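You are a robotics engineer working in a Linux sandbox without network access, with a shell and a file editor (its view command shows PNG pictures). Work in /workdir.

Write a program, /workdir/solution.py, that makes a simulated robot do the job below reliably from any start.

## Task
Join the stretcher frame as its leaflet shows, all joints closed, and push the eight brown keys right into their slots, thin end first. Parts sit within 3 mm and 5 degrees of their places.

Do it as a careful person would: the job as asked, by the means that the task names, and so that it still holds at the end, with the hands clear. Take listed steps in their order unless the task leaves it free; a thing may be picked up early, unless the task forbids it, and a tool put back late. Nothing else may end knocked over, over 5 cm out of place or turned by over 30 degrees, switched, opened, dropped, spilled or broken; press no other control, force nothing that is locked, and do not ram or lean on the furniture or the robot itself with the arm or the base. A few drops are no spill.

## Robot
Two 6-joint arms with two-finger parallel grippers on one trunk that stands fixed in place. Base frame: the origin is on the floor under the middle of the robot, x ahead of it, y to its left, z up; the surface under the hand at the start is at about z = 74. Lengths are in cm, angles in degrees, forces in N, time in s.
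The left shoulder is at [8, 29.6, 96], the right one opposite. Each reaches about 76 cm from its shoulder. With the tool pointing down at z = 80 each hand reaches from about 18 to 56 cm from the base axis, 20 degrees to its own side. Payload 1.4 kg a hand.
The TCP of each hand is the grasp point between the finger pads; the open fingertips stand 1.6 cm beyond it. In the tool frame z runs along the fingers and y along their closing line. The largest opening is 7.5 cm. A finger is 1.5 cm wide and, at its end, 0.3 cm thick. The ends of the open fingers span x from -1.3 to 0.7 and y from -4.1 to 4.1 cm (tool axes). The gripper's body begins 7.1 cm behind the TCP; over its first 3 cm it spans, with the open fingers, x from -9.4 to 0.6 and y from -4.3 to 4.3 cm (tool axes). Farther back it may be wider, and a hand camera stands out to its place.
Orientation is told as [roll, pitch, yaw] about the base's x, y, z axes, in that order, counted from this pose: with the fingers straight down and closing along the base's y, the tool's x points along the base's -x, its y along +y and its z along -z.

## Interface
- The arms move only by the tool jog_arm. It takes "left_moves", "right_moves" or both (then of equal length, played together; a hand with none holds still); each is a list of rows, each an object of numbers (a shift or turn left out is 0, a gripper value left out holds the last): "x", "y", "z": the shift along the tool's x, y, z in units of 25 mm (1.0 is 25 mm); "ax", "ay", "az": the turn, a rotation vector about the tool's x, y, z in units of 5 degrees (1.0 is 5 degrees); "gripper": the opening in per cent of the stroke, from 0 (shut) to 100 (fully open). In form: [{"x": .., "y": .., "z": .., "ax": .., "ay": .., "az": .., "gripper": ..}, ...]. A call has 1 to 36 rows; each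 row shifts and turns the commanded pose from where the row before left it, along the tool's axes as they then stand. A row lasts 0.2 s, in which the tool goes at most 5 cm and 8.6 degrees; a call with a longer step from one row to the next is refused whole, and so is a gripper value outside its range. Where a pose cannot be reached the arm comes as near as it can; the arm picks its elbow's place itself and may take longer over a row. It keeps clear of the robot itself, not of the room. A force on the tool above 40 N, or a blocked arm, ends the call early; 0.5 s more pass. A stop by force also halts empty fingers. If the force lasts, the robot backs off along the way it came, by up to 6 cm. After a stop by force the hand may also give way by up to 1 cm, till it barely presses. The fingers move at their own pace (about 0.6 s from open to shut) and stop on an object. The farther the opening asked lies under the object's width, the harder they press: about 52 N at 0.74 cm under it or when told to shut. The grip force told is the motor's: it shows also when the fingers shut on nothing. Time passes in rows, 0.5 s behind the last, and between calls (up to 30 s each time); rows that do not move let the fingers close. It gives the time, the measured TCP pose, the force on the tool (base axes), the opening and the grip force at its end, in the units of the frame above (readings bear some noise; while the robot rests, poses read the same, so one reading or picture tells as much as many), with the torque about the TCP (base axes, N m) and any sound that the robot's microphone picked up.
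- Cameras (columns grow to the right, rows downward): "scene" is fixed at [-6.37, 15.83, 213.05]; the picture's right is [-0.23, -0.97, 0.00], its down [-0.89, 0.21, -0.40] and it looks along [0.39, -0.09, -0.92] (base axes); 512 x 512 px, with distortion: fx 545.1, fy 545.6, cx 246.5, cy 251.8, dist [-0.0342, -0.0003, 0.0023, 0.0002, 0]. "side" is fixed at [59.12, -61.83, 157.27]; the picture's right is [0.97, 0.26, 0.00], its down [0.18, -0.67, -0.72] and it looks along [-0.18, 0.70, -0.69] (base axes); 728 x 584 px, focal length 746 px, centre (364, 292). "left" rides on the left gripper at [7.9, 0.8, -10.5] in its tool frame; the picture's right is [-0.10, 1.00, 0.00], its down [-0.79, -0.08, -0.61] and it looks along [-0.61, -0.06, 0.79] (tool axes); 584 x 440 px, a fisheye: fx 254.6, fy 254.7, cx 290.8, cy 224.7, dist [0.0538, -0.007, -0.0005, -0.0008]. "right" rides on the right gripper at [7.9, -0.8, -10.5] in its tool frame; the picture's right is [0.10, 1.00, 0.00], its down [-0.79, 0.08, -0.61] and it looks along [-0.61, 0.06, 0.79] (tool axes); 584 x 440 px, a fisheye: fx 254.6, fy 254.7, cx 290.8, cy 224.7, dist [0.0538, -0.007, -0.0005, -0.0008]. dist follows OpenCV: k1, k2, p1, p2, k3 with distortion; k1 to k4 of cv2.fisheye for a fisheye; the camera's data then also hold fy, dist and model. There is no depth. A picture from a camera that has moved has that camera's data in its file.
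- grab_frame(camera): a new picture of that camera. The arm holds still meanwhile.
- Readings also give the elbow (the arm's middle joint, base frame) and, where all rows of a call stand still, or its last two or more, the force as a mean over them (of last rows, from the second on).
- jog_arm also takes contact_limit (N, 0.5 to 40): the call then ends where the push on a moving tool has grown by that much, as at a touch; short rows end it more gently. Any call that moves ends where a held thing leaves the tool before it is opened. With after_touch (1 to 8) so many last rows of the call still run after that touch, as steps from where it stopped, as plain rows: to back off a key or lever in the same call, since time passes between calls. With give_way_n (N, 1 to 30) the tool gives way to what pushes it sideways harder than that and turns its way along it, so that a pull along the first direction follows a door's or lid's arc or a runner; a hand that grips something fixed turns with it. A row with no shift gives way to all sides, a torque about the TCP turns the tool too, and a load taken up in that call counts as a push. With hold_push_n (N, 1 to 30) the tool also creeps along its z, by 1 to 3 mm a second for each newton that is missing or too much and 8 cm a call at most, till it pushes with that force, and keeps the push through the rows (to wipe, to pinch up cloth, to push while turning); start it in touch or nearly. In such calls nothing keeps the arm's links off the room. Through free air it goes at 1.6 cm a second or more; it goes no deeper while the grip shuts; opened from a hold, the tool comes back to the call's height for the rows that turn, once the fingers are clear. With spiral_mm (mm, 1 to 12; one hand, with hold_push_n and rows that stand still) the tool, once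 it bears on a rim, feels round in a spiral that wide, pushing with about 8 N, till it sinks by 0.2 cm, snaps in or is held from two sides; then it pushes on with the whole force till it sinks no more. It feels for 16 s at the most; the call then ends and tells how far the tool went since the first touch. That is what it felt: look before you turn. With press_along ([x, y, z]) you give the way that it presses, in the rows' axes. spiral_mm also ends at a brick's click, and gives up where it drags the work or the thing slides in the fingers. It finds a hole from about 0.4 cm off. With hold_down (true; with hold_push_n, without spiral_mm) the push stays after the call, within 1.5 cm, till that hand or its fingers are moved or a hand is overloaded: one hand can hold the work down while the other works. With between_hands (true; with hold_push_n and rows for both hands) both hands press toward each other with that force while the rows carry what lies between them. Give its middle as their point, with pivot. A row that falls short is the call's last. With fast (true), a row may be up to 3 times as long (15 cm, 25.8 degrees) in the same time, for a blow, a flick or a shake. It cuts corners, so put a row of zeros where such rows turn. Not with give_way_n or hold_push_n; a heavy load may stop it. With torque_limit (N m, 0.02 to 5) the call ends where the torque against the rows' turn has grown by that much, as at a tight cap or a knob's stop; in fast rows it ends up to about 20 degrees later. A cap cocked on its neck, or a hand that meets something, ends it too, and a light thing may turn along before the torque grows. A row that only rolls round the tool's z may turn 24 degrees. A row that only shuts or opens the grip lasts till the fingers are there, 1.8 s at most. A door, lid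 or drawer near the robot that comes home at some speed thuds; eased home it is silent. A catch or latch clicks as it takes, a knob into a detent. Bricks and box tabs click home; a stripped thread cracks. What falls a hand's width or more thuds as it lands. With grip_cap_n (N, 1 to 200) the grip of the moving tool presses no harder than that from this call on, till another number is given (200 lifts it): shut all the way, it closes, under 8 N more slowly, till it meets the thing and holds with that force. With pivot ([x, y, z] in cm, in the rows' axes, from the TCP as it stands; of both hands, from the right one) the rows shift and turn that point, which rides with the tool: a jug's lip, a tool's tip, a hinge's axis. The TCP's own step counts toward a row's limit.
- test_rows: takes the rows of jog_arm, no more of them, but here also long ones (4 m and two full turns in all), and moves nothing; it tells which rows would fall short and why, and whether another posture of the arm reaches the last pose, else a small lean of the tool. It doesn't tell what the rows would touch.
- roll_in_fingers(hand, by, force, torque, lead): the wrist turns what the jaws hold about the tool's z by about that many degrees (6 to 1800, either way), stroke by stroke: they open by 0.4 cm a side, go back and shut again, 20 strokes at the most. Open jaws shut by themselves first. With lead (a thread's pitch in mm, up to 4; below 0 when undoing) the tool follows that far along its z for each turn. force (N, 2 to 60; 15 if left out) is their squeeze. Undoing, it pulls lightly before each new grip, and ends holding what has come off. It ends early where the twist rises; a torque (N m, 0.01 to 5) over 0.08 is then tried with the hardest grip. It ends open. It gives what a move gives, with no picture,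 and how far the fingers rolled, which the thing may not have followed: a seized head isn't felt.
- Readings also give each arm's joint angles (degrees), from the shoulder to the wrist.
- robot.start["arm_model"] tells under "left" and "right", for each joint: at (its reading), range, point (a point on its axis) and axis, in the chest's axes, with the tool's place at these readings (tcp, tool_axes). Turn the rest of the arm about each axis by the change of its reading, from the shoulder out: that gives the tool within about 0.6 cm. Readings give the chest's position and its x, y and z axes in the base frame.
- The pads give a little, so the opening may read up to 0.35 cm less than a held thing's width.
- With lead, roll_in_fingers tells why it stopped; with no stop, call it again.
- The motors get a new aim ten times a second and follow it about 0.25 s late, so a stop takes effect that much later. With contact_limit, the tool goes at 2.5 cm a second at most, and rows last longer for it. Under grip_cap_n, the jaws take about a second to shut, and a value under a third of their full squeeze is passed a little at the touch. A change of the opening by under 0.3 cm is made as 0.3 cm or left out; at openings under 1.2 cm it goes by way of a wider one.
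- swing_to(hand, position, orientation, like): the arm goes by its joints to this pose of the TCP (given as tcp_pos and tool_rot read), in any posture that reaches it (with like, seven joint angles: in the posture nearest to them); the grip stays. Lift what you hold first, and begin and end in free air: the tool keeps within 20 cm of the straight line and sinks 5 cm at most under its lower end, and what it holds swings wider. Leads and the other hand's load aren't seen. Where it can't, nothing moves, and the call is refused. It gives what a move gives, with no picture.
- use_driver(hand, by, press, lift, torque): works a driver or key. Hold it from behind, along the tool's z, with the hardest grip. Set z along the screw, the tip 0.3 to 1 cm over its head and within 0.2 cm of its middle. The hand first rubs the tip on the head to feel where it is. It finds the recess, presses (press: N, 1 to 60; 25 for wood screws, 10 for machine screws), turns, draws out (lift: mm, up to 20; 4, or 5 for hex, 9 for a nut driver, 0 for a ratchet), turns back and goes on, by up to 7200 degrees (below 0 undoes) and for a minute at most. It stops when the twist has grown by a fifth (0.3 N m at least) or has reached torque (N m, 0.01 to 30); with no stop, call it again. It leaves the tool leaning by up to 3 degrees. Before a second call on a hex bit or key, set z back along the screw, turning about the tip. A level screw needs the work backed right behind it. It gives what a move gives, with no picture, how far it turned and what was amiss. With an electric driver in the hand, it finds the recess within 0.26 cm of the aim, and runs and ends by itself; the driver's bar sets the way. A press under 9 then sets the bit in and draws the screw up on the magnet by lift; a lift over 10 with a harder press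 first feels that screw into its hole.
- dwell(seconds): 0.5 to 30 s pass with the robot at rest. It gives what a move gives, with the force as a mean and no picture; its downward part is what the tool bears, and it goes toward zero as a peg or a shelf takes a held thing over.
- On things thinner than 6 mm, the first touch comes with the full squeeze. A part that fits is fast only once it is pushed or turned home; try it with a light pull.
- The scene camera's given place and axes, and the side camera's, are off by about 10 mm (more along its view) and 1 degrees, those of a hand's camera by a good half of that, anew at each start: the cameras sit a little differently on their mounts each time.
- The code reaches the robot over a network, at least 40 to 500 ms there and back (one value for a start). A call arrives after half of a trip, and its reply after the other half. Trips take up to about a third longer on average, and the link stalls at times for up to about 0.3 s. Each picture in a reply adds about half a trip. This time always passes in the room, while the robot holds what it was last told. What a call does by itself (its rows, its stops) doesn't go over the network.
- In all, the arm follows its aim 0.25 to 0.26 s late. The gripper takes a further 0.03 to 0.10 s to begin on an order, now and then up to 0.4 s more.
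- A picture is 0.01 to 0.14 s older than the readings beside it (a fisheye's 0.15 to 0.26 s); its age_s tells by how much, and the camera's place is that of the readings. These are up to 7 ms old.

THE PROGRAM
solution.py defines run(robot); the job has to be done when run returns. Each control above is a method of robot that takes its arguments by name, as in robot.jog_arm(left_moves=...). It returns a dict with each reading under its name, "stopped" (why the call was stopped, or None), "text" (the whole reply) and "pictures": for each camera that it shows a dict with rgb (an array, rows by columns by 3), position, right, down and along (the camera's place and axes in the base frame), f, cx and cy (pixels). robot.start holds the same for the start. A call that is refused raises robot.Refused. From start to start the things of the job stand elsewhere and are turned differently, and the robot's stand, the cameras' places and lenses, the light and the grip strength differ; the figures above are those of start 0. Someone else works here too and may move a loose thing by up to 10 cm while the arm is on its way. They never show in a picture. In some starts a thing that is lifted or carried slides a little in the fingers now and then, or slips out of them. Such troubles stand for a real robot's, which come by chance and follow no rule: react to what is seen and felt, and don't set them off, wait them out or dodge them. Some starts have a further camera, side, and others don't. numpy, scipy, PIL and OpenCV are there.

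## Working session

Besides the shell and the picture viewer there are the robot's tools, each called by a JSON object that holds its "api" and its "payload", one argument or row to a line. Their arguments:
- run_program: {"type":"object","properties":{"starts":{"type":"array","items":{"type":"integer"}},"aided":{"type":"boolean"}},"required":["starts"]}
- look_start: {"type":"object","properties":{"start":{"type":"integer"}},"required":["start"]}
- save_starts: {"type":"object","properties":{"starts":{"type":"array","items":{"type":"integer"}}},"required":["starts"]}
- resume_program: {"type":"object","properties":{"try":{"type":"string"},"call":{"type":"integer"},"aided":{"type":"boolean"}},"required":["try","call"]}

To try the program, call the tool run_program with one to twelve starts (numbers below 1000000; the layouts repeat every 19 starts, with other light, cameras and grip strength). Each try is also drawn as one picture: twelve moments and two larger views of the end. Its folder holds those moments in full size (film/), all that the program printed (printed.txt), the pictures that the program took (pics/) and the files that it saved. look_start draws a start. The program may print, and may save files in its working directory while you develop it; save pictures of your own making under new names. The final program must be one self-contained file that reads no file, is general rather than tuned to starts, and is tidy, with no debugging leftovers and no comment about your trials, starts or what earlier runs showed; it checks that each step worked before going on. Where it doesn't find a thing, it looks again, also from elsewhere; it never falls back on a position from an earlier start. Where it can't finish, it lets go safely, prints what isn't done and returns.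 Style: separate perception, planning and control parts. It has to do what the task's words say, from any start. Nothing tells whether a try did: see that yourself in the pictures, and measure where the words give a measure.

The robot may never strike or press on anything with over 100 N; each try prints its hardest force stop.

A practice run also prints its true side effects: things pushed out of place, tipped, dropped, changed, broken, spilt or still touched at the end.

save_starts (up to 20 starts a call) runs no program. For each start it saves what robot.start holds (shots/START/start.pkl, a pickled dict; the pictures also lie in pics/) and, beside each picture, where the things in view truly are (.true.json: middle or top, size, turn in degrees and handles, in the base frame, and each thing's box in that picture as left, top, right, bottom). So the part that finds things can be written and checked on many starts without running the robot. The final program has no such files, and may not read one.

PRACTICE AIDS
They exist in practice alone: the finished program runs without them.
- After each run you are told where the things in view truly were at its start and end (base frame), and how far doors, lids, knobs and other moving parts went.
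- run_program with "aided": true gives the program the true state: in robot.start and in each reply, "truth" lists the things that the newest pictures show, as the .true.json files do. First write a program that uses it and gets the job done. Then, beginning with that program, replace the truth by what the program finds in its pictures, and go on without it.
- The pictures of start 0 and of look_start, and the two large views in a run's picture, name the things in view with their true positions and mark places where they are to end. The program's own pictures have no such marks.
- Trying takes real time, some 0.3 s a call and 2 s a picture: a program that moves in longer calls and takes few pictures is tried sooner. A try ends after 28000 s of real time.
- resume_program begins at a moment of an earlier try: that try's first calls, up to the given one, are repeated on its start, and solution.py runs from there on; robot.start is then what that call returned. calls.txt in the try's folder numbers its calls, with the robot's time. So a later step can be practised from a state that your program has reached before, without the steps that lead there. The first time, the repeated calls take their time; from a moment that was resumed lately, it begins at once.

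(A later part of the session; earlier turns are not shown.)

```bash
cd /workdir; for s in 0 3 14 2; do echo == $s; grep -E '^(STEP|SETBACK|END|CRASH)' runs/028_start$s/log.txt | cut -c1-190; done
```

```text
== 0
STEP 0 t=0.0 
STEP 3 t=5.9 S1(60.7,36.4,75)f0.0 L2(28.3,15.8,92)f0.0 s3(47.2,9.6,85)f0.0 b4(42.0,22.9,173)f0.0 s5(46.0,46.9,57)f0.0
STEP 5 t=14.1 S1(61.5,36.5,75)f0.0 L2(29.3,15.7,93)f0.0 s3(48.2,9.7,85)f0.0 b4(42.9,23.0,174)f0.0 s5(46.8,47.0,57)f0.0
STEP 7 t=21.5 S1(61.5,36.5,75)f0.0 L2(29.2,15.7,93)f0.0 s3(48.2,9.7,85)f0.0 b4(42.9,23.0,174)f0.0 s5(46.7,47.0,57)f0.0
STEP 9 t=28.7 S1(61.6,36.6,75)f0.0 L2(29.3,15.7,93)f0.0 s3(48.3,9.7,86)f0.0 b4(42.9,23.0,174)f0.0 s5(46.8,47.0,57)f0.0
STEP 12 t=39.9 S1(62.1,36.4,75)f2.0 L2(29.7,15.5,93)f0.0 s3(48.7,9.5,85)f2.0 b4(43.4,22.9,174)f0.0 s5(47.3,46.9,57)f0.0
STEP 14 t=44.9 S1(62.2,36.4,75)f2.0 L2(29.8,15.5,-87)f1.0 s3(48.8,9.6,85)f1.9 b4(43.5,22.9,174)f0.0 s5(47.4,46.9,57)f0.0
STEP 16 t=52.2 S1(62.3,36.4,75)f3.0 L2(29.9,15.6,-87)f1.0 s3(48.9,9.6,85)f3.9 b4(43.6,22.9,173)f0.0 s5(47.5,46.9,57)f0.0
STEP 18 t=57.3 S1(62.4,36.4,75)f6.0 L2(29.9,15.6,-87)f4.0 s3(49.0,9.6,85)f3.9 b4(43.7,22.9,173)f0.0 s5(47.6,46.9,57)f0.0
STEP 20 t=60.8 S1(62.4,36.4,75)f8.0 L2(29.9,15.6,-87)f4.0 s3(49.0,9.6,85)f3.9 b4(43.7,22.9,173)f0.0 s5(47.6,46.8,-123)f0.2
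STEP 22 t=65.8 S1(62.4,36.4,75)f8.0 L2(30.0,15.6,-87)f4.0 s3(49.0,9.5,85)f3.9 b4(43.7,22.9,173)f0.0 s5(47.6,46.8,-123)f0.2
STEP 24 t=68.1 S1(62.5,36.3,75)f8.0 L2(30.0,15.6,-87)f4.0 s3(49.0,9.6,85)f3.9 b4(43.7,22.9,173)f0.0 s5(47.6,46.8,-123)f0.2
STEP 26 t=74.1 S1(62.5,36.3,75)f8.0 L2(30.0,15.5,-87)f4.0 s3(49.1,9.5,85)f3.9 b4(43.8,22.8,174)f0.0 s5(47.7,46.8,-123)f0.2
STEP 43 t=99.6 S1(62.6,36.3,75)f8.0 L2(28.8,27.7,-94)f4.0 s3(49.1,9.5,85)f8.0 b4(43.8,22.8,174)f0.0 s5(47.7,46.8,-123)f0.2
STEP 61 t=127.0 S1(62.6,36.3,75)f8.0 L2(28.7,27.6,-94)f8.0 s3(40.8,2.1,-5)f8.0 b4(43.8,22.8,173)f0.0 s5(47.7,46.8,-123)f0.2
STEP 78 t=153.2 S1(62.5,36.3,75)f8.0 L2(28.7,27.6,-94)f8.0 s3(40.8,2.1,-5)f8.0 b4(28.5,-12.3,86)f0.0 s5(47.7,46.8,-123)f0.2
STEP 94 t=176.2 S1(51.2,26.1,86)f7.9 L2(28.7,27.6,-94)f8.0 s3(40.8,2.1,-5)f8.0 b4(28.5,-12.3,86)f0.0 s5(47.7,46.8,-123)f2.2
STEP 112 t=200.8 s3[0.03 2.72 0.08] L2[ 0.04  5.7  -0.45] keys 
STEP 146 t=235.7 s3[ 0.01  0.01 -0.34] L2[ 0.37  6.01 -1.44] keys 
STEP 165 t=262.2 s3[-0.    0.02 -0.32] s5[0.02 2.85 0.24] L2[ 0.36  6.05 -1.36] keys 
STEP 195 t=293.5 s3[-0.07  0.08  0.05] s5[ 0.01 -0.02  0.35] L2[ 0.24  6.21 -0.89] keys 
STEP 215 t=324.4 s3[-0.03  0.05 -0.02] s5[ 0.02 -0.    0.34] L2[ 0.26  6.21 -0.9 ] keys 
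STEP 235 t=358.3 s3[-0.07  0.07  0.1 ] s5[0.01 0.03 0.31] b4[-0.02  2.95  0.25] L2[ 0.2   6.24 -0.88] keys 
STEP 264 t=390.6 s3[-0.11  0.09  0.21] s5[0.01 0.07 0.36] b4[-0.04  0.03 -0.01] L2[ 0.14  6.28 -0.82] keys 
STEP 301 t=434.3 s3[-0.    0.01  0.08] s5[0.12 0.01 0.19] b4[0.11 0.   0.07] L2[0.27 0.15 0.01] keys 
STEP 313 t=447.5 s3[-0.    0.06  0.07] s5[0.11 0.05 0.18] b4[0.1  0.09 0.08] L2[0.2  0.13 0.05] keys 
STEP 326 t=461.8 s3[-0.01  0.06  0.08] s5[0.11 0.05 0.18] b4[0.1  0.09 0.08] L2[0.11 0.14 0.08] keys 
STEP 349 t=495.6 s3[-0.01 -0.01  0.01] s5[0.2  0.04 0.25] b4[ 0.09  0.06 -0.06] L2[0.02 0.07 0.07] keys 
STEP 392 t=558.1 s3[-0.16  0.03  0.04] s5[ 0.03  0.08 -0.01] b4[-0.11  0.07  0.03] L2[-0.11  0.13  0.09] keys 1.66
STEP 408 t=583.5 s3[-0.17  0.07 -0.02] s5[0.01 0.11 0.08] b4[-0.13  0.12 -0.03] L2[0.01 0.19 0.05] keys 2.39
STEP 433 t=619.2 s3[-0.01 -0.05  0.05] s5[0.05 0.09 0.12] b4[ 0.02  0.06 -0.14] L2[0.02 0.06 0.19] keys 2.41
STEP 467 t=671.5 s3[0.01 0.08 0.06] s5[0.19 0.13 0.17] b4[ 0.15  0.12 -0.1 ] L2[0.01 0.18 0.1 ] keys 2.41 1.53
STEP 481 t=695.7 s3[ 0.03  0.18 -0.03] s5[0.21 0.13 0.03] b4[ 0.15  0.16 -0.21] L2[ 0.06  0.24 -0.13] keys 2.41 2.39
STEP 505 t=731.5 s3[ 0.01  0.14 -0.22] s5[0.19 0.08 0.11] b4[ 0.09  0.11 -0.34] L2[ 0.07  0.16 -0.09] keys 2.41 2.39
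STEP 548 t=791.3 s3[-0.15  0.21 -0.13] s5[0.14 0.11 0.09] b4[-0.01  0.16 -0.25] L2[-0.11  0.23 -0.1 ] keys 2.40 2.38 1.64
STEP 559 t=813.3 s3[-0.01  0.07 -0.15] s5[0.27 0.13 0.18] b4[ 0.12  0.13 -0.13] L2[0.03 0.23 0.11] keys 2.40 2.38 2.39
STEP 584 t=846.9 s3[-0.01  0.05 -0.12] s5[0.27 0.12 0.21] b4[ 0.13  0.12 -0.11] L2[0.04 0.22 0.14] keys 2.40 2.38 2.39
STEP 658 t=944.8 s3[-0.04  0.04 -0.19] s5[ 0.15  0.16 -0.07] b4[ 0.02  0.13 -0.11] L2[0.15 0.74 1.71] keys 2.36 2.38 2.41 1.63
STEP 680 t=971.8 s3[ 0.03  0.12 -0.79] s5[ 0.25  0.01 -0.66] b4[ 0.18  0.12 -0.93] L2[0.51 0.2  0.04] keys 2.36 2.38
STEP 706 t=1007.1 s3[ 0.02  0.22 -0.86] s5[ 0.21  0.27 -0.74] keys 2.26
STEP 708 t=1015.1 s3[ 0.01  0.17 -0.88] keys 2.32
STEP 710 t=1020.5  keys 2.32
STEP 712 t=1029.0  keys 
STEP 714 t=1037.5  keys 
STEP 717 t=1049.3  keys 
STEP 719 t=1056.7  keys 
STEP 721 t=1065.6  keys 
STEP 724 t=1078.7  keys 
STEP 727 t=1089.4  keys 
STEP 729 t=1093.9  keys 
STEP 731 t=1102.5  keys 
STEP 733 t=1107.9  keys 
STEP 735 t=1114.8  keys 
STEP 737 t=1122.4  keys 
STEP 739 t=1131.8  keys 
STEP 742 t=1143.0  keys 
END 743  keys  1044s cpu 107
== 3
STEP 0 t=0.0 
STEP 3 t=6.0 S1(50.7,16.4,91)f0.0 L2(21.9,7.5,88)f0.0 s3(30.6,41.3,159)f0.0 b4(51.2,41.9,-2)f0.0 s5(35.5,15.3,173)f0.0
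STEP 5 t=13.7 S1(51.8,16.0,92)f1.8 L2(23.0,7.0,-92)f1.1 s3(31.5,40.7,159)f0.0 b4(52.1,41.4,-2)f0.0 s5(36.5,14.9,174)f0.0
STEP 7 t=19.8 S1(51.8,16.0,92)f1.8 L2(23.0,6.9,-91)f1.1 s3(31.4,40.7,159)f0.0 b4(52.1,41.4,-2)f0.0 s5(36.5,14.8,174)f0.0
STEP 9 t=27.1 S1(51.8,15.9,92)f1.8 L2(23.0,6.8,-91)f1.1 s3(31.4,40.6,159)f0.0 b4(52.0,41.3,-2)f0.0 s5(36.5,14.7,-6)f0.1
STEP 12 t=37.7 S1(52.4,15.4,91)f2.8 L2(23.5,6.5,-92)f1.1 s3(32.2,40.2,159)f2.0 b4(52.8,40.8,-2)f0.0 s5(37.1,14.4,173)f0.1
STEP 14 t=43.0 S1(52.4,15.3,91)f2.9 L2(23.6,6.5,-92)f1.1 s3(32.2,40.1,159)f2.0 b4(52.8,40.7,-2)f0.0 s5(37.1,14.3,173)f0.1
STEP 16 t=48.8 S1(52.3,15.4,92)f4.9 L2(23.5,6.5,-92)f1.1 s3(32.1,40.1,159)f2.0 b4(52.7,40.8,-2)f0.0 s5(37.0,14.4,-7)f1.9
STEP 18 t=55.0 S1(52.4,15.4,92)f4.9 L2(23.5,6.5,-92)f4.1 s3(32.1,40.1,159)f2.0 b4(52.7,40.8,-2)f0.0 s5(37.0,14.3,-7)f2.0
STEP 20 t=61.9 S1(52.4,15.3,92)f4.9 L2(23.5,6.4,-92)f4.1 s3(32.1,40.0,159)f2.0 b4(52.8,40.7,-2)f0.0 s5(37.1,14.2,-6)f2.0
STEP 35 t=91.7 S1(52.4,15.3,92)f7.9 L2(21.1,18.1,-90)f4.1 s3(32.1,40.0,159)f2.0 b4(52.7,40.7,-2)f0.0 s5(37.1,14.2,-6)f5.0
STEP 52 t=117.3 S1(52.4,15.3,92)f8.0 L2(21.1,18.1,-90)f4.1 s3(32.1,40.0,159)f2.4 b4(52.7,40.7,-2)f0.0 s5(37.9,48.6,-0)f5.0
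STEP 68 t=139.2 S1(43.5,18.0,90)f8.0 L2(21.1,18.1,-90)f8.0 s3(32.2,40.0,159)f2.4 b4(52.8,40.7,-2)f0.0 s5(38.0,48.6,-0)f5.0
STEP 84 t=162.4 s3[-0.04  2.87  0.52] L2[-0.04  5.55  0.19] keys 
STEP 115 t=197.7 s3[-0.02  0.02  0.13] L2[-0.11  5.6   0.46] keys 
SETBACK 117 the part has moved ['join', 'g', 'bring', 'g', 'take', 'hover']
STEP 117 t=201.1 s3[-0.02  0.03  0.11] L2[-0.1   5.6   0.44] keys 
STEP 119 t=205.1 s3[-0.02  0.02  0.11] L2[-0.1   5.6   0.44] keys 
STEP 138 t=231.8 s3[-0.01  0.03  0.1 ] L2[-0.1   5.61  0.43] keys 
STEP 155 t=263.8 s3[-0.01  0.02  0.09] s5[-0.12  2.92 -1.22] L2[-0.1   5.61  0.41] keys 
STEP 157 t=267.2 s3[-0.01  0.03  0.1 ] s5[-0.12  2.93 -1.2 ] L2[-0.1   5.62  0.41] keys 
STEP 159 t=270.4 s3[-0.01  0.03  0.1 ] L2[-0.1   5.62  0.4 ] keys 
STEP 173 t=294.0 s3[-0.01  0.03  0.09] L2[-0.09  5.63  0.39] keys 
STEP 190 t=323.5 s3[-0.01  0.02  0.08] s5[-0.02  2.77 -0.81] L2[-0.09  5.63  0.38] keys 
STEP 192 t=326.9 s3[-0.01  0.02  0.08] s5[-0.02  2.77 -0.79] L2[-0.09  5.62  0.38] keys 
STEP 229 t=368.1 s3[ 0.02  0.03 -0.08] s5[-0.01 -0.04 -0.15] L2[-0.01  5.7   0.16] keys 
STEP 246 t=395.2 s3[ 0.06  0.05 -0.22] s5[-0.01  0.   -0.15] b4[-0.06  2.93  0.01] L2[-0.    5.71  0.16] keys 
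STEP 279 t=432.2 s3[ 0.05  0.08 -0.22] s5[-0.03  0.09 -0.28] b4[ 0.    0.01 -0.06] L2[0.   5.77 0.08] keys 
STEP 318 t=479.9 s3[ 0.06  0.03 -0.21] s5[-0.02  0.01 -0.22] b4[0.02 0.02 0.18] L2[0.07 0.08 0.16] keys 
STEP 346 t=518.9 s3[ 0.06  0.02 -0.17] s5[-0.02 -0.01  0.02] b4[ 0.03 -0.    0.2 ] L2[0.01 0.07 0.24] keys 
STEP 385 t=579.6 s3[0.01 0.05 0.03] s5[-0.1   0.01  0.08] b4[-0.07  0.    0.01] L2[0.   0.06 0.09] keys 1.91
STEP 401 t=605.6 s3[-0.    0.14  0.25] s5[-0.13  0.01  0.18] b4[-0.1   0.04  0.13] L2[-0.01  0.11  0.15] keys 2.40
STEP 427 t=643.2 s3[0.02 0.18 0.34] s5[-0.03 -0.02  0.18] b4[-0.07  0.04  0.22] L2[-0.03  0.12  0.37] keys 2.40
STEP 466 t=703.5 s3[0.07 0.16 0.17] s5[0.02 0.06 0.05] b4[ 0.13  0.13 -0.14] L2[0.03 0.15 0.01] keys 2.41 1.87
STEP 481 t=728.6 s3[0.04 0.19 0.27] s5[-0.    0.05  0.21] b4[0.06 0.14 0.17] L2[-0.    0.15  0.15] keys 2.41 2.41
STEP 524 t=793.2 s3[-0.02  0.13 -0.18] s5[-0.   -0.02  0.08] b4[ 0.03  0.1  -0.06] L2[0.   0.08 0.06] keys 2.41 2.42 1.94
STEP 540 t=827.0 s3[ 0.02  0.16 -0.07] s5[0.   0.04 0.23] b4[0.04 0.12 0.03] L2[-0.    0.15  0.21] keys 2.41 2.43 2.42
STEP 563 t=862.6 s3[ 0.04  0.2  -0.01] s5[-0.03  0.03  0.36] b4[0.05 0.13 0.07] L2[0.04 0.14 0.24] keys 2.41 2.43 2.43
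STEP 599 t=919.7 s3[0.11 0.12 0.09] s5[-0.08  0.03  0.3 ] b4[-0.    0.06 -0.04] L2[0.13 0.14 0.22] keys 2.40 2.43 2.43 1.59
STEP 613 t=944.5 s3[-0.02  0.02  0.18] s5[-0.16 -0.03  0.32] b4[-0.09  0.   -0.04] L2[-0.01  0.08  0.11] keys 2.40 2.43 2.43 2.42
STEP 667 t=1022.2 s3[ 0.08 -0.02 -0.22] s5[ 0.03  0.21 -0.51] b4[ 0.12  0.08 -0.15] L2[ 0.15  0.18 -0.26] keys 2.40 2.41 2.44 2.40 1.86
STEP 680 t=1054.3 s3[ 0.09  0.03 -0.37] s5[ 0.08  0.36 -0.5 ] b4[ 0.12  0.24 -0.57] L2[ 0.18  0.28 -0.36] keys 2.40 2.41 2.42 2.40 2.42
STEP 718 t=1113.2 s3[ 0.07  0.08 -0.29] s5[ 0.05  0.36 -0.41] b4[ 0.11  0.27 -0.49] L2[ 0.14  0.56 -1.09] keys 2.40 2.41 2.41 2.35 2.42 1.68
STEP 742 t=1150.1 s3[-0.04  0.05 -0.05] s5[-0.13  0.04 -0.11] b4[0.02 0.09 0.08] L2[0.13 0.09 0.07] keys 2.40 2.41 2.43 1.68
STEP 745 t=1162.6 s3[-0.04  0.06  0.21] s5[-0.08 -0.25  0.09] b4[0.01 0.08 0.13] L2[-0.03  0.09  0.08] keys 2.40 2.41 2.43 1.66
STEP 747 t=1170.1 s3[0.05 0.05 0.23] s5[-0.07 -0.25  0.09] b4[0.01 0.07 0.11] L2[-0.02  0.08  0.06] keys 2.40 2.41 2.42 1.66
STEP 749 t=1180.1 s3[0.05 0.02 0.1 ] s5[-0.06 -0.26  0.07] b4[0.01 0.06 0.08] L2[-0.03  0.06  0.03] keys 2.40 2.41 2.43 1.64
STEP 752 t=1192.6 s3[0.05 0.01 0.  ] s5[-0.05 -0.25  0.03] b4[0.02 0.06 0.04] L2[-0.01  0.05 -0.02] keys 2.39 2.41 2.43 1.64
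STEP 755 t=1204.2 s3[ 0.05  0.01 -0.  ] s5[-0.04 -0.25  0.03] b4[0.02 0.06 0.04] L2[-0.01  0.05 -0.02] keys 2.39 2.41 2.43 1.64
STEP 757 t=1211.2 s3[0.05 0.01 0.01] s5[-0.04 -0.25  0.03] b4[0.02 0.06 0.04] L2[-0.    0.05 -0.01] keys 2.39 2.41 2.43 1.64
STEP 759 t=1220.0 s3[0.05 0.01 0.03] s5[-0.03 -0.27  0.09] b4[0.01 0.05 0.05] L2[-0.01  0.04 -0.  ] keys 2.39 2.41 2.42 1.63
STEP 761 t=1227.3 s3[0.05 0.01 0.03] s5[-0.03 -0.27  0.06] b4[0.02 0.05 0.04] L2[ 0.    0.03 -0.  ] keys 2.39 2.41 2.42 1.63
STEP 764 t=1238.3 s3[0.04 0.01 0.05] s5[-0.02 -0.26  0.06] b4[0.02 0.05 0.05] L2[0.02 0.03 0.01] keys 2.39 2.41 2.42 1.63
STEP 766 t=1243.2 s3[0.04 0.01 0.05] s5[-0.02 -0.27  0.06] b4[0.02 0.05 0.05] L2[0.02 0.03 0.01] keys 2.39 2.41 2.42 1.63
STEP 768 t=1251.5 s3[0.04 0.01 0.04] s5[-0.02 -0.27  0.08] b4[0.02 0.05 0.04] L2[0.02 0.03 0.01] keys 2.38 2.41 2.42 1.63
STEP 770 t=1256.8 s3[0.04 0.01 0.03] s5[-0.02 -0.27  0.08] b4[0.02 0.05 0.04] L2[0.02 0.03 0.02] keys 2.38 2.41 2.42 1.63
STEP 773 t=1267.0 s3[0.04 0.01 0.03] s5[-0.01 -0.28  0.07] b4[0.03 0.05 0.04] L2[0.02 0.03 0.02] keys 2.38 2.41 2.42 1.63
STEP 775 t=1273.8 s3[0.04 0.01 0.04] s5[-0.01 -0.28  0.07] b4[0.03 0.05 0.04] L2[0.02 0.03 0.02] keys 2.38 2.41 2.42 1.63
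STEP 777 t=1282.9 s3[0.04 0.01 0.04] s5[-0.01 -0.28  0.07] b4[0.03 0.05 0.04] L2[0.02 0.03 0.02] keys 2.38 2.41 2.42 1.63
STEP 780 t=1294.4 s3[0.04 0.01 0.02] s5[-0.01 -0.28  0.07] b4[0.03 0.05 0.03] L2[0.03 0.03 0.02] keys 2.39 2.41 2.43 1.63
SETBACK 780 a part lies out of reach ['key_up', 'g', 'bring', 'pull_for']
STEP 780 t=1294.4 s3[0.04 0.01 0.02] s5[-0.01 -0.    0.07] b4[0.03 0.03 0.03] L2[0.03 0.03 0.02] keys 2.39 2.41 2.43 1.63
SETBACK 780 a part lies out of reach ['key_up', 'g', 'bring', 'pull_for']
STEP 780 t=1294.4 s3[0.04 0.01 0.02] s5[-0.01 -0.    0.07] b4[0.03 0.03 0.03] L2[0.03 0.03 0.02] keys 2.39 2.41 2.43 1.63
SETBACK 780 a part lies out of reach ['key_up', 'g', 'bring', 'pull_for']
STEP 780 t=1294.4 s3[0.04 0.01 0.02] s5[-0.01 -0.    0.07] b4[0.03 0.03 0.03] L2[0.03 0.03 0.02] keys 2.39 2.41 2.43 1.63
SETBACK 780 a part lies out of reach ['key_up', 'g', 'bring', 'pull_for']
STEP 780 t=1294.4 s3[0.04 0.01 0.02] s5[-0.01 -0.    0.07] b4[0.03 0.03 0.03] L2[0.03 0.03 0.02] keys 2.39 2.41 2.43 1.63
SETBACK 780 a part lies out of reach ['key_up', 'g', 'bring', 'pull_for']
STEP 780 t=1294.4 s3[0.04 0.01 0.02] s5[-0.01 -0.    0.07] b4[0.03 0.03 0.03] L2[0.03 0.03 0.02] keys 2.39 2.41 2.43 1.63
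SETBACK 780 a part lies out of reach ['key_up', 'g', 'bring', 'pull_for']
STEP 780 t=1294.4 s3[0.04 0.01 0.02] s5[-0.01 -0.    0.07] b4[0.03 0.03 0.03] L2[0.03 0.03 0.02] keys 2.39 2.41 2.43 1.63
SETBACK 780 a part lies out of reach ['key_up', 'g', 'bring', 'pull_for']
STEP 780 t=1294.4 s3[0.04 0.01 0.02] s5[-0.01 -0.    0.07] b4[0.03 0.03 0.03] L2[0.03 0.03 0.02] keys 2.39 2.41 2.43 1.63
SETBACK 780 a part lies out of reach ['key_up', 'g', 'bring', 'pull_for']
STEP 780 t=1294.4 s3[0.04 0.01 0.02] s5[-0.01 -0.    0.07] b4[0.03 0.03 0.03] L2[0.03 0.03 0.02] keys 2.39 2.41 2.43 1.63
SETBACK 780 a part lies out of reach ['key_up', 'g', 'bring', 'pull_for']
STEP 780 t=1294.4 s3[0.04 0.01 0.02] s5[-0.01 -0.    0.07] b4[0.03 0.03 0.03] L2[0.03 0.03 0.02] keys 2.39 2.41 2.43 1.63
SETBACK 780 a part lies out of reach ['key_up', 'g', 'bring', 'pull_for']
STEP 780 t=1294.4 s3[0.04 0.01 0.02] s5[-0.01 -0.    0.07] b4[0.03 0.03 0.03] L2[0.03 0.03 0.02] keys 2.39 2.41 2.43 1.63
SETBACK 780 a part lies out of reach ['key_up', 'g', 'bring', 'pull_for']
STEP 780 t=1294.4 s3[0.04 0.01 0.02] s5[-0.01 -0.    0.07] b4[0.03 0.03 0.03] L2[0.03 0.03 0.02] keys 2.39 2.41 2.43 1.63
SETBACK 780 a part lies out of reach ['key_up', 'g', 'bring', 'pull_for']
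STEP 780 t=1294.4 s3[0.04 0.01 0.02] s5[-0.01 -0.    0.07] b4[0.03 0.03 0.03] L2[0.03 0.03 0.02] keys 2.39 2.41 2.43 1.63
SETBACK 780 a part lies out of reach ['key_up', 'g', 'bring', 'pull_for']
STEP 780 t=1294.4 s3[0.04 0.01 0.02] s5[-0.01 -0.    0.07] b4[0.03 0.03 0.03] L2[0.03 0.03 0.02] keys 2.39 2.41 2.43 1.63
SETBACK 780 a part lies out of reach ['key_up', 'g', 'bring', 'pull_for']
STEP 780 t=1294.4 s3[0.04 0.01 0.02] s5[-0.01 -0.    0.07] b4[0.03 0.03 0.03] L2[0.03 0.03 0.02] keys 2.39 2.41 2.43 1.63
SETBACK 780 a part lies out of reach ['key_up', 'g', 'bring', 'pull_for']
STEP 780 t=1294.4 s3[0.04 0.01 0.02] s5[-0.01 -0.    0.07] b4[0.03 0.03 0.03] L2[0.03 0.03 0.02] keys 2.39 2.41 2.43 1.63
STEP 792 t=1320.8 s3[ 0.08  0.06 -0.  ] s5[0.   0.03 0.1 ] b4[ 0.07  0.06 -0.08] L2[ 0.02  0.07 -0.05] keys 2.39 2.41 2.42 2.41
SETBACK 792 a part lies out of reach ['key_up', 'g', 'bring', 'pull_for']
STEP 792 t=1320.8 s3[ 0.08  0.05 -0.  ] s5[0.   0.03 0.1 ] b4[ 0.07  0.06 -0.08] L2[ 0.02  0.07 -0.05] keys 2.39 2.41 2.42 2.41
SETBACK 792 a part lies out of reach ['key_up', 'g', 'bring', 'pull_for']
STEP 792 t=1320.8 s3[ 0.08  0.05 -0.  ] s5[0.   0.03 0.1 ] b4[ 0.07  0.06 -0.08] L2[ 0.02  0.07 -0.05] keys 2.39 2.41 2.42 2.41
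SETBACK 792 a part lies out of reach ['key_up', 'g', 'bring', 'pull_for']
STEP 792 t=1320.8 s3[ 0.08  0.05 -0.  ] s5[0.   0.03 0.1 ] b4[ 0.07  0.06 -0.08] L2[ 0.02  0.07 -0.05] keys 2.39 2.41 2.42 2.41
< truncated lines 158-187 >
...08] L2[ 0.02  0.07 -0.05] keys 2.39 2.41 2.42 2.41
SETBACK 792 a part lies out of reach ['key_up', 'g', 'bring', 'pull_for']
STEP 792 t=1320.8 s3[ 0.08  0.05 -0.  ] s5[0.   0.03 0.1 ] b4[ 0.07  0.06 -0.08] L2[ 0.02  0.07 -0.05] keys 2.39 2.41 2.42 2.41
SETBACK 792 a part lies out of reach ['key_up', 'g', 'bring', 'pull_for']
STEP 792 t=1320.8 s3[ 0.08  0.05 -0.  ] s5[0.   0.03 0.1 ] b4[ 0.07  0.06 -0.08] L2[ 0.02  0.07 -0.05] keys 2.39 2.41 2.42 2.41
STEP 797 t=1341.4 s3[0.02 0.03 0.15] s5[-0.02 -0.02  0.3 ] b4[0.   0.03 0.21] L2[-0.04  0.04  0.14] keys 2.39 2.41 2.42 2.41
END 798 s3[0.02 0.03 0.15] s5[-0.02 -0.    0.3 ] b4[0.   0.03 0.21] L2[-0.04  0.04  0.14] keys 2.39 2.41 2.42 2.41 1234s cpu 123
== 14
STEP 0 t=0.0 
STEP 3 t=8.2 L1(31.2,11.0,92)f0.0 S2(62.8,11.2,88)f0.0 s3(45.5,31.2,32)f0.0 b4(48.6,20.3,170)f0.0 s5(47.6,1.0,153)f0.0
STEP 5 t=16.1 L1(30.9,11.0,92)f0.0 S2(62.5,11.1,-92)f0.1 s3(45.2,31.1,31)f0.0 b4(48.2,20.2,170)f0.0 s5(47.3,0.9,-27)f0.2
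STEP 7 t=18.8 L1(30.8,10.8,92)f0.0 S2(62.4,11.0,88)f0.9 s3(45.1,31.0,32)f0.0 b4(48.2,20.1,170)f0.0 s5(47.2,0.8,-27)f0.4
STEP 9 t=26.4 L1(30.8,10.8,92)f0.0 S2(62.4,11.0,88)f0.9 s3(45.1,31.0,32)f0.0 b4(48.2,20.1,170)f0.0 s5(47.2,0.8,-27)f0.4
STEP 12 t=37.7 L1(30.6,10.7,-88)f2.0 S2(62.3,10.9,88)f1.9 s3(44.9,30.9,32)f0.0 b4(47.9,20.0,170)f0.0 s5(47.1,0.7,-27)f0.9
STEP 14 t=42.8 L1(30.7,10.7,-88)f1.9 S2(62.2,10.9,88)f2.9 s3(44.9,30.9,32)f0.2 b4(47.9,19.9,170)f0.0 s5(47.1,0.7,-27)f1.9
STEP 16 t=47.4 L1(30.7,10.7,-88)f3.9 S2(62.3,11.0,88)f3.9 s3(44.9,30.9,32)f0.3 b4(48.0,20.0,170)f0.0 s5(47.1,0.7,-27)f3.9
STEP 18 t=52.1 L1(30.6,10.6,-88)f3.9 S2(62.2,10.9,88)f3.9 s3(44.9,30.8,32)f2.3 b4(47.9,19.9,170)f0.0 s5(47.0,0.7,-27)f5.9
STEP 20 t=56.4 L1(30.6,10.6,-88)f3.9 S2(62.2,10.9,88)f3.9 s3(44.9,30.8,32)f2.3 b4(47.9,19.9,170)f0.0 s5(47.1,0.7,-27)f5.9
STEP 36 t=85.1 L1(27.8,24.2,-90)f3.9 S2(62.3,10.9,88)f8.0 s3(44.9,30.8,32)f4.0 b4(48.0,19.9,170)f0.0 s5(47.1,0.7,-27)f8.0
STEP 52 t=112.7 L1(27.8,24.2,-90)f8.0 S2(62.3,10.9,88)f8.0 s3(55.8,39.3,-90)f4.0 b4(48.0,19.9,170)f0.0 s5(47.1,0.7,-27)f8.0
STEP 68 t=137.8 L1(27.8,24.2,-90)f8.0 S2(62.3,10.9,88)f8.0 s3(55.8,39.3,-90)f4.3 b4(55.8,17.9,-90)f0.0 s5(47.1,0.7,-27)f8.0
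STEP 86 t=162.4 L1(27.8,24.2,-90)f8.0 S2(50.3,24.0,90)f8.0 s3(55.9,39.3,-90)f4.3 b4(55.8,17.9,-90)f0.0 s5(47.1,0.7,-27)f8.0
STEP 108 t=192.8 s3[-0.07  2.79 -0.19] L1[ 0.34  5.73 -0.38] keys 
STEP 137 t=228.1 s3[-0.01  0.1   0.15] L1[0.23 5.86 0.05] keys 
STEP 153 t=253.6 s3[0.01 0.09 0.13] s5[0.03 2.9  0.23] L1[0.25 5.86 0.  ] keys 
STEP 202 t=308.0 s3[ 0.06  0.12 -0.26] s5[ 0.05  0.05 -0.21] L1[ 0.39  6.04 -0.51] keys 
STEP 218 t=334.5 s3[ 0.11  0.05 -0.52] s5[ 0.04  0.04 -0.18] b4[-0.08  2.73 -0.83] L1[ 0.41  6.01 -0.53] keys 
STEP 255 t=378.3 s3[ 0.14  0.09 -0.54] s5[ 0.02  0.09 -0.41] b4[0.02 0.05 0.07] L1[ 0.42  6.06 -0.56] keys 
STEP 294 t=428.1 s3[ 0.19  0.13 -0.73] s5[ 0.06 -0.05 -0.3 ] b4[ 0.11  0.07 -0.22] L1[0.16 0.16 0.05] keys 
STEP 309 t=445.5 s3[ 0.18  0.14 -0.74] s5[ 0.04  0.05 -0.2 ] b4[ 0.09  0.07 -0.2 ] L1[0.19 0.13 0.06] keys 
STEP 322 t=461.1 s3[ 0.18  0.14 -0.74] s5[ 0.04  0.04 -0.22] b4[ 0.09  0.06 -0.19] L1[0.29 0.14 0.09] keys 
STEP 335 t=476.8 s3[ 0.18  0.14 -0.74] s5[ 0.04  0.04 -0.2 ] b4[ 0.09  0.06 -0.19] L1[0.31 0.12 0.06] keys 
STEP 357 t=514.7 s3[ 0.18  0.14 -0.74] s5[ 0.04  0.04 -0.2 ] b4[ 0.09  0.06 -0.19] L1[0.31 0.12 0.06] keys 
STEP 406 t=594.4 s3[-0.13  0.75  0.87] s5[-0.28  0.02  1.04] b4[-0.23  0.38  0.83] L1[-0.18  0.44  1.15] keys 1.66
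STEP 425 t=621.0 s3[ 0.07 -0.04  0.07] s5[-0.03  0.1   0.01] b4[ 0.06  0.05 -0.12] L1[0.51 0.14 0.07] keys 1.66
STEP 445 t=645.2 s3[ 0.08  0.02 -0.03] s5[-0.02  0.05 -0.05] b4[0.08 0.06 0.09] L1[0.51 0.15 0.  ] keys 1.66
STEP 458 t=660.8 s3[ 0.07  0.01 -0.03] s5[-0.01  0.04 -0.06] b4[0.06 0.05 0.11] L1[0.47 0.12 0.09] keys 1.66
STEP 469 t=685.5 s3[0.02 0.05 0.17] s5[-0.09  0.01  0.01] b4[-0.05  0.03  0.18] L1[-0.01  0.1  -0.01] keys 2.39
STEP 490 t=717.5 s3[-0.01  0.08  0.33] s5[-0.03 -0.04  0.28] b4[-0.07  0.01  0.34] L1[-0.09  0.08  0.14] keys 2.39
SETBACK 493 the part has moved ['key_up', 'g', 'bring', 'g', 'take', 'hover']
STEP 495 t=733.4 s3[0.02 0.09 0.25] s5[-0.    0.06  0.17] b4[-0.04  0.05  0.26] L1[-0.04  0.14  0.1 ] keys 2.39
STEP 498 t=746.5 s3[0.05 0.07 0.26] s5[-0.01  0.02  0.14] b4[0.13 0.03 0.23] L1[-0.04  0.1   0.1 ] keys 2.39
STEP 507 t=762.1 s3[0.04 0.07 0.29] s5[-0.02  0.01  0.16] b4[0.11 0.02 0.26] L1[-0.06  0.09  0.14] keys 2.39
STEP 517 t=782.3 s3[0.03 0.04 0.24] s5[-0.02 -0.    0.13] b4[0.08 0.04 0.12] L1[-0.06  0.06  0.16] keys 2.39
SETBACK 523 stopped in row 7 (right hand): the force on the tool passed its limit at 42 N (the readings are from after the stop); the commanded pose is now the measured one ['key_up', 'g', '
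STEP 525 t=794.3 s3[0.04 0.06 0.18] s5[-0.03  0.02  0.02] b4[0.08 0.09 0.1 ] L1[-0.05  0.06  0.16] keys 2.39
STEP 539 t=812.1 s3[0.03 0.1  0.18] s5[-0.02  0.01  0.08] b4[0.08 0.11 0.08] L1[-0.05  0.06  0.27] keys 2.39
STEP 552 t=829.5 s3[0.02 0.09 0.05] s5[-0.02  0.06  0.03] b4[ 0.08  0.14 -0.1 ] L1[-0.03  0.09  0.14] keys 2.39
SETBACK 558 stopped in row 7 (right hand): the force on the tool passed its limit at 40 N (the readings are from after the stop); the commanded pose is now the measured one ['key_up', 'g', '
STEP 560 t=841.1 s3[ 0.01  0.05 -0.07] s5[-0.01  0.04 -0.02] b4[ 0.05  0.1  -0.21] L1[-0.02  0.03  0.04] keys 2.39
STEP 575 t=860.8 s3[ 0.06  0.03 -0.21] s5[-0.01  0.07 -0.08] b4[ 0.09  0.11 -0.32] L1[-0.01  0.04 -0.01] keys 2.39
STEP 586 t=876.9 s3[ 0.04  0.05 -0.21] s5[-0.    0.07 -0.08] b4[ 0.1   0.15 -0.28] L1[-0.03  0.05 -0.01] keys 2.39
SETBACK 594 right hand out of reach, approached as far as the arm can ['key_up', 'g', 'bring', 'g', 'pull', 'nudge', 'play', 'send']
SETBACK 595 right hand out of reach, approached as far as the arm can ['recover', 'withdraw', 'move', 'play', 'send']
SETBACK 596 right hand out of reach, approached as far as the arm can ['recover', 'withdraw', 'move', 'play', 'send']
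SETBACK 597 right hand out of reach, approached as far as the arm can ['recover', 'withdraw', 'move', 'play', 'send']
SETBACK 598 right hand out of reach, approached as far as the arm can ['recover', 'withdraw', 'move', 'play', 'send']
SETBACK 599 right hand out of reach, approached as far as the arm can ['recover', 'withdraw', 'move', 'play', 'send']
SETBACK 600 right hand out of reach, approached as far as the arm can ['recover', 'withdraw', 'move', 'play', 'send']
SETBACK 601 right hand out of reach, approached as far as the arm can ['recover', 'withdraw', 'move', 'play', 'send']
SETBACK 602 right hand out of reach, approached as far as the arm can ['recover', 'withdraw', 'move', 'play', 'send']
SETBACK 603 right hand out of reach, approached as far as the arm can ['recover', 'withdraw', 'move', 'play', 'send']
SETBACK 604 right hand out of reach, approached as far as the arm can ['recover', 'withdraw', 'move', 'play', 'send']
SETBACK 605 right hand out of reach, approached as far as the arm can ['recover', 'withdraw', 'move', 'play', 'send']
SETBACK 606 right hand out of reach, approached as far as the arm can ['recover', 'withdraw', 'move', 'play', 'send']
SETBACK 607 right hand out of reach, approached as far as the arm can ['recover', 'withdraw', 'move', 'play', 'send']
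SETBACK 608 right hand out of reach, approached as far as the arm can ['recover', 'withdraw', 'move', 'play', 'send']
SETBACK 609 right hand out of reach, approached as far as the arm can ['recover', 'withdraw', 'move', 'play', 'send']
SETBACK 610 right hand out of reach, approached as far as the arm can ['recover', 'withdraw', 'move', 'play', 'send']
SETBACK 611 right hand out of reach, approached as far as the arm can ['recover', 'withdraw', 'move', 'play', 'send']
SETBACK 612 right hand out of reach, approached as far as the arm can ['recover', 'withdraw', 'move', 'play', 'send']
SETBACK 613 right hand out of reach, approached as far as the arm can ['recover', 'withdraw', 'move', 'play', 'send']
SETBACK 614 right hand out of reach, approached as far as the arm can ['recover', 'withdraw', 'move', 'play', 'send']
SETBACK 615 right hand out of reach, approached as far as the arm can ['recover', 'withdraw', 'move', 'play', 'send']
SETBACK 616 right hand out of reach, approached as far as the arm can ['recover', 'withdraw', 'move', 'play', 'send']
SETBACK 617 right hand out of reach, approached as far as the arm can ['recover', 'withdraw', 'move', 'play', 'send']
SETBACK 618 right hand out of reach, approached as far as the arm can ['recover', 'withdraw', 'move', 'play', 'send']
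SETBACK 619 right hand out of reach, approached as far as the arm can ['recover', 'withdraw', 'move', 'play', 'send']
SETBACK 620 right hand out of reach, approached as far as the arm can ['recover', 'withdraw', 'move', 'play', 'send']
SETBACK 621 right hand out of reach, approached as far as the arm can ['recover', 'withdraw', 'move', 'play', 'send']
SETBACK 622 right hand out of reach, approached as far as the arm can ['recover', 'withdraw', 'move', 'play', 'send']
SETBACK 623 right hand out of reach, approached as far as the arm can ['recover', 'withdraw', 'move', 'play', 'send']
SETBACK 624 right hand out of reach, approached as far as the arm can ['recover', 'withdraw', 'move', 'play', 'send']
SETBACK 625 right hand out of reach, approached as far as the arm can ['recover', 'withdraw', 'move', 'play', 'send']
SETBACK 626 right hand out of reach, approached as far as the arm can ['recover', 'withdraw', 'move', 'play', 'send']
SETBACK 627 right hand out of reach, approached as far as the arm can ['recover', 'withdraw', 'move', 'play', 'send']
SETBACK 628 right hand out of reach, approached as far as the arm can ['recover', 'withdraw', 'move', 'play', 'send']
SETBACK 629 right hand out of reach, approached as far as the arm can ['recover', 'withdraw', 'move', 'play', 'send']
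SETBACK 630 right hand out of reach, approached as far as the arm can ['recover', 'withdraw', 'move', 'play', 'send']
SETBACK 631 right hand out of reach, approached as far as the arm can ['recover', 'withdraw', 'move', 'play', 'send']
END 634 s3[ 0.05  0.05 -0.25] s5[ 0.01  0.08 -0.1 ] b4[ 0.11  0.09 -0.33] L1[-0.02  0.06 -0.04] keys 2.39 822s cpu 62
== 2
STEP 0 t=0.0 
STEP 3 t=7.8 L1(35.2,0.1,89)f0.0 S2(63.2,0.7,89)f0.0 s3(44.8,32.8,13)f0.0 s4(49.3,-6.6,153)f0.0 b5(66.4,30.9,41)f0.0
STEP 5 t=14.1 L1(34.8,0.4,89)f0.0 S2(62.7,1.0,89)f0.0 s3(44.3,33.1,13)f0.0 s4(48.9,-6.3,153)f0.0 b5(65.9,31.2,41)f0.0
STEP 7 t=20.1 L1(34.8,0.3,-91)f0.7 S2(62.7,1.0,89)f1.0 s3(44.3,33.0,13)f0.0 s4(48.9,-6.4,153)f0.0 b5(65.9,31.2,41)f0.0
STEP 9 t=25.9 L1(34.8,0.4,-91)f0.7 S2(62.8,1.0,89)f1.0 s3(44.3,33.1,13)f0.0 s4(48.9,-6.3,153)f0.0 b5(65.9,31.2,41)f0.0
STEP 12 t=37.4 L1(34.7,0.5,-91)f0.7 S2(62.6,1.2,89)f3.0 s3(44.2,33.3,13)f0.0 s4(48.8,-6.1,-27)f0.2 b5(65.7,31.4,41)f0.0
STEP 14 t=40.6 L1(34.6,0.5,-91)f0.7 S2(62.6,1.2,89)f4.0 s3(44.1,33.3,13)f0.2 s4(48.7,-6.1,-27)f0.2 b5(65.7,31.4,42)f0.0
STEP 16 t=46.6 L1(34.7,0.6,-91)f2.1 S2(62.7,1.3,89)f6.0 s3(44.3,33.4,13)f0.2 s4(48.8,-6.1,-27)f0.9 b5(65.8,31.5,41)f0.0
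STEP 18 t=50.8 L1(34.6,0.6,-91)f3.6 S2(62.6,1.3,89)f7.0 s3(44.1,33.4,13)f0.2 s4(48.7,-6.1,-27)f0.9 b5(65.7,31.5,41)f0.0
STEP 20 t=54.2 L1(34.6,0.6,-91)f3.6 S2(62.6,1.3,89)f7.0 s3(44.0,33.4,13)f2.2 s4(48.7,-6.1,-27)f1.9 b5(65.6,31.5,41)f0.0
STEP 22 t=59.0 L1(34.5,0.6,-91)f3.6 S2(62.5,1.3,89)f7.0 s3(44.0,33.4,13)f2.2 s4(48.7,-6.1,-27)f1.9 b5(65.6,31.5,41)f0.0
STEP 37 t=84.8 L1(30.1,3.5,-94)f3.6 S2(62.6,1.3,89)f8.0 s3(44.0,33.4,13)f2.2 s4(48.7,-6.1,-27)f8.0 b5(65.7,31.5,41)f0.0
STEP 55 t=114.3 L1(30.1,3.5,-94)f3.6 S2(62.5,1.3,89)f8.0 s3(44.0,33.4,13)f2.2 s4(40.7,-6.4,-5)f8.0 b5(65.6,31.5,41)f0.0
SETBACK 70 the arm would be stretched ['join', 'g', 'bring', 'g', 'lay', 'steer', 'nudge', 'play']
STEP 79 t=160.3 L1(30.1,3.5,-94)f4.6 S2(54.4,29.9,-124)f8.0 s4(40.7,-6.4,-5)f8.0 b5(65.6,31.5,41)f0.0
STEP 81 t=165.6 S2(54.4,29.9,-124)f8.0 s4(40.7,-6.4,-5)f8.0 b5(65.6,31.5,41)f0.0
STEP 83 t=169.9 S2(54.4,29.9,-124)f8.0 s4(40.7,-6.4,-5)f7.9 b5(65.6,31.5,41)f0.0
STEP 85 t=176.0 L1(52.1,31.3,-126)f0.0 S2(54.4,29.9,-124)f8.0 s4(40.7,-6.4,-5)f7.9 b5(65.6,31.5,41)f0.0
STEP 86 t=176.0 L1(52.1,31.3,-126)f0.0 S2(54.4,29.9,-124)f8.0 s4(40.7,-6.4,-5)f7.9 b5(65.6,31.5,41)f0.0
STEP 88 t=181.8 L1(52.1,31.3,-126)f0.0 S2(54.4,29.9,-124)f8.0 s4(40.7,-6.4,-5)f8.0 b5(65.6,31.5,41)f0.0
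STEP 90 t=187.7 L1(52.6,31.0,-128)f0.0 S2(53.5,30.7,-129)f8.0 s4(40.7,-6.4,-5)f8.0 b5(65.6,31.5,41)f0.0
STEP 93 t=197.9 L1(52.6,31.0,-128)f0.0 S2(53.6,30.7,-129)f8.0 s4(40.7,-6.4,-5)f8.0 b5(65.6,31.5,41)f0.0
STEP 95 t=203.7 L1(52.6,31.0,-128)f0.0 S2(53.6,30.7,-129)f8.0 s4(40.7,-6.4,-5)f8.0 b5(65.6,31.5,41)f0.0
STEP 97 t=208.1 L1(52.6,31.0,-128)f0.0 S2(54.6,29.7,-133)f8.0 s4(40.7,-6.4,-5)f8.0 b5(65.6,31.5,41)f0.0
STEP 100 t=218.5 L1(52.6,31.0,-128)f0.0 S2(54.6,29.7,-133)f8.0 s4(40.7,-6.4,-5)f8.0 b5(65.6,31.5,41)f0.0
STEP 103 t=228.3 L1(52.6,31.0,-128)f0.0 S2(54.6,29.7,-133)f8.0 s4(40.7,-6.4,-5)f8.0 b5(65.6,31.5,41)f0.0
STEP 105 t=231.8 L1(52.6,31.0,-128)f0.0 S2(54.6,29.7,-133)f8.0 s4(40.7,-6.4,-5)f8.0 b5(65.6,31.5,41)f0.0
STEP 107 t=238.1 L1(51.3,31.9,-123)f0.0 S2(54.6,29.7,-133)f8.0 s4(40.7,-6.4,-5)f8.0 b5(65.6,31.5,41)f0.0
STEP 109 t=242.7 S2(54.6,29.7,-133)f8.0 s4(40.7,-6.4,-5)f8.0 b5(65.6,31.5,41)f0.0
STEP 111 t=247.4 S2(54.6,29.7,-133)f8.0 s4(40.7,-6.4,-5)f8.0 b5(65.6,31.5,41)f0.0
STEP 113 t=253.2 S2(54.6,29.7,-133)f8.0 s4(40.8,-6.4,-5)f8.0 b5(65.6,31.5,41)f0.0
STEP 115 t=259.1 S2(54.6,29.7,-133)f8.0 s4(40.7,-6.4,-5)f8.0 b5(65.6,31.5,41)f0.0
STEP 117 t=261.8 S2(54.6,29.7,-133)f8.0 s4(40.7,-6.4,-5)f8.0 b5(65.6,31.5,41)f0.0
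STEP 120 t=272.2 S2(54.6,29.7,-133)f8.0 s4(40.7,-6.4,-5)f8.0 b5(65.6,31.5,41)f0.0
STEP 122 t=278.3 S2(54.6,29.7,-133)f8.0 s4(40.7,-6.4,-5)f8.0 b5(65.6,31.5,41)f0.0
STEP 124 t=284.4 S2(54.6,29.7,-133)f8.0 s3(56.6,36.6,53)f0.0 s4(40.7,-6.4,-5)f8.0 b5(65.6,31.5,41)f0.0
STEP 127 t=296.4 S2(54.6,29.7,-133)f8.0 s3(56.6,36.6,53)f0.0 s4(40.8,-6.4,-5)f8.0 b5(65.6,31.5,41)f0.0
STEP 130 t=306.3 S2(54.6,29.7,-133)f8.0 s3(56.6,36.6,53)f0.0 s4(40.8,-6.4,-5)f8.0 b5(65.6,31.5,41)f0.0
STEP 132 t=310.0 S2(54.6,29.7,-133)f8.0 s3(56.6,36.6,53)f0.0 s4(40.8,-6.4,-5)f8.0 b5(65.6,31.5,41)f0.0
STEP 134 t=316.3 S2(54.6,29.7,-133)f8.0 s3(56.6,36.6,53)f0.0 s4(40.8,-6.4,-5)f8.0 b5(65.6,31.5,41)f0.0
STEP 136 t=321.1 S2(54.6,29.7,-133)f8.0 s3(56.6,36.6,53)f0.0 s4(40.8,-6.4,-5)f8.0 b5(65.6,31.5,41)f0.0
STEP 138 t=327.2 S2(54.6,29.7,-133)f8.0 s3(56.6,36.6,53)f0.0 s4(40.8,-6.4,-5)f7.9 b5(65.6,31.5,41)f0.0
STEP 140 t=334.2 S2(54.6,29.7,-133)f8.0 s3(56.6,36.6,53)f0.0 s4(40.8,-6.4,-5)f7.9 b5(65.6,31.5,41)f0.0
STEP 142 t=340.4 S2(54.6,29.7,-133)f8.0 s3(56.6,36.6,53)f0.0 s4(40.8,-6.4,-5)f7.9 b5(65.6,31.5,41)f0.0
STEP 145 t=351.3 S2(54.6,29.7,-133)f8.0 s3(56.6,36.6,53)f0.0 s4(40.8,-6.4,-5)f7.9 b5(65.6,31.5,41)f0.0
END 146 S2(54.6,29.7,-133)f8.0 s3(56.6,36.6,53)f0.0 s4(40.8,-6.4,-5)f7.9 b5(65.6,31.5,41)f0.0 267s cpu 36
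```

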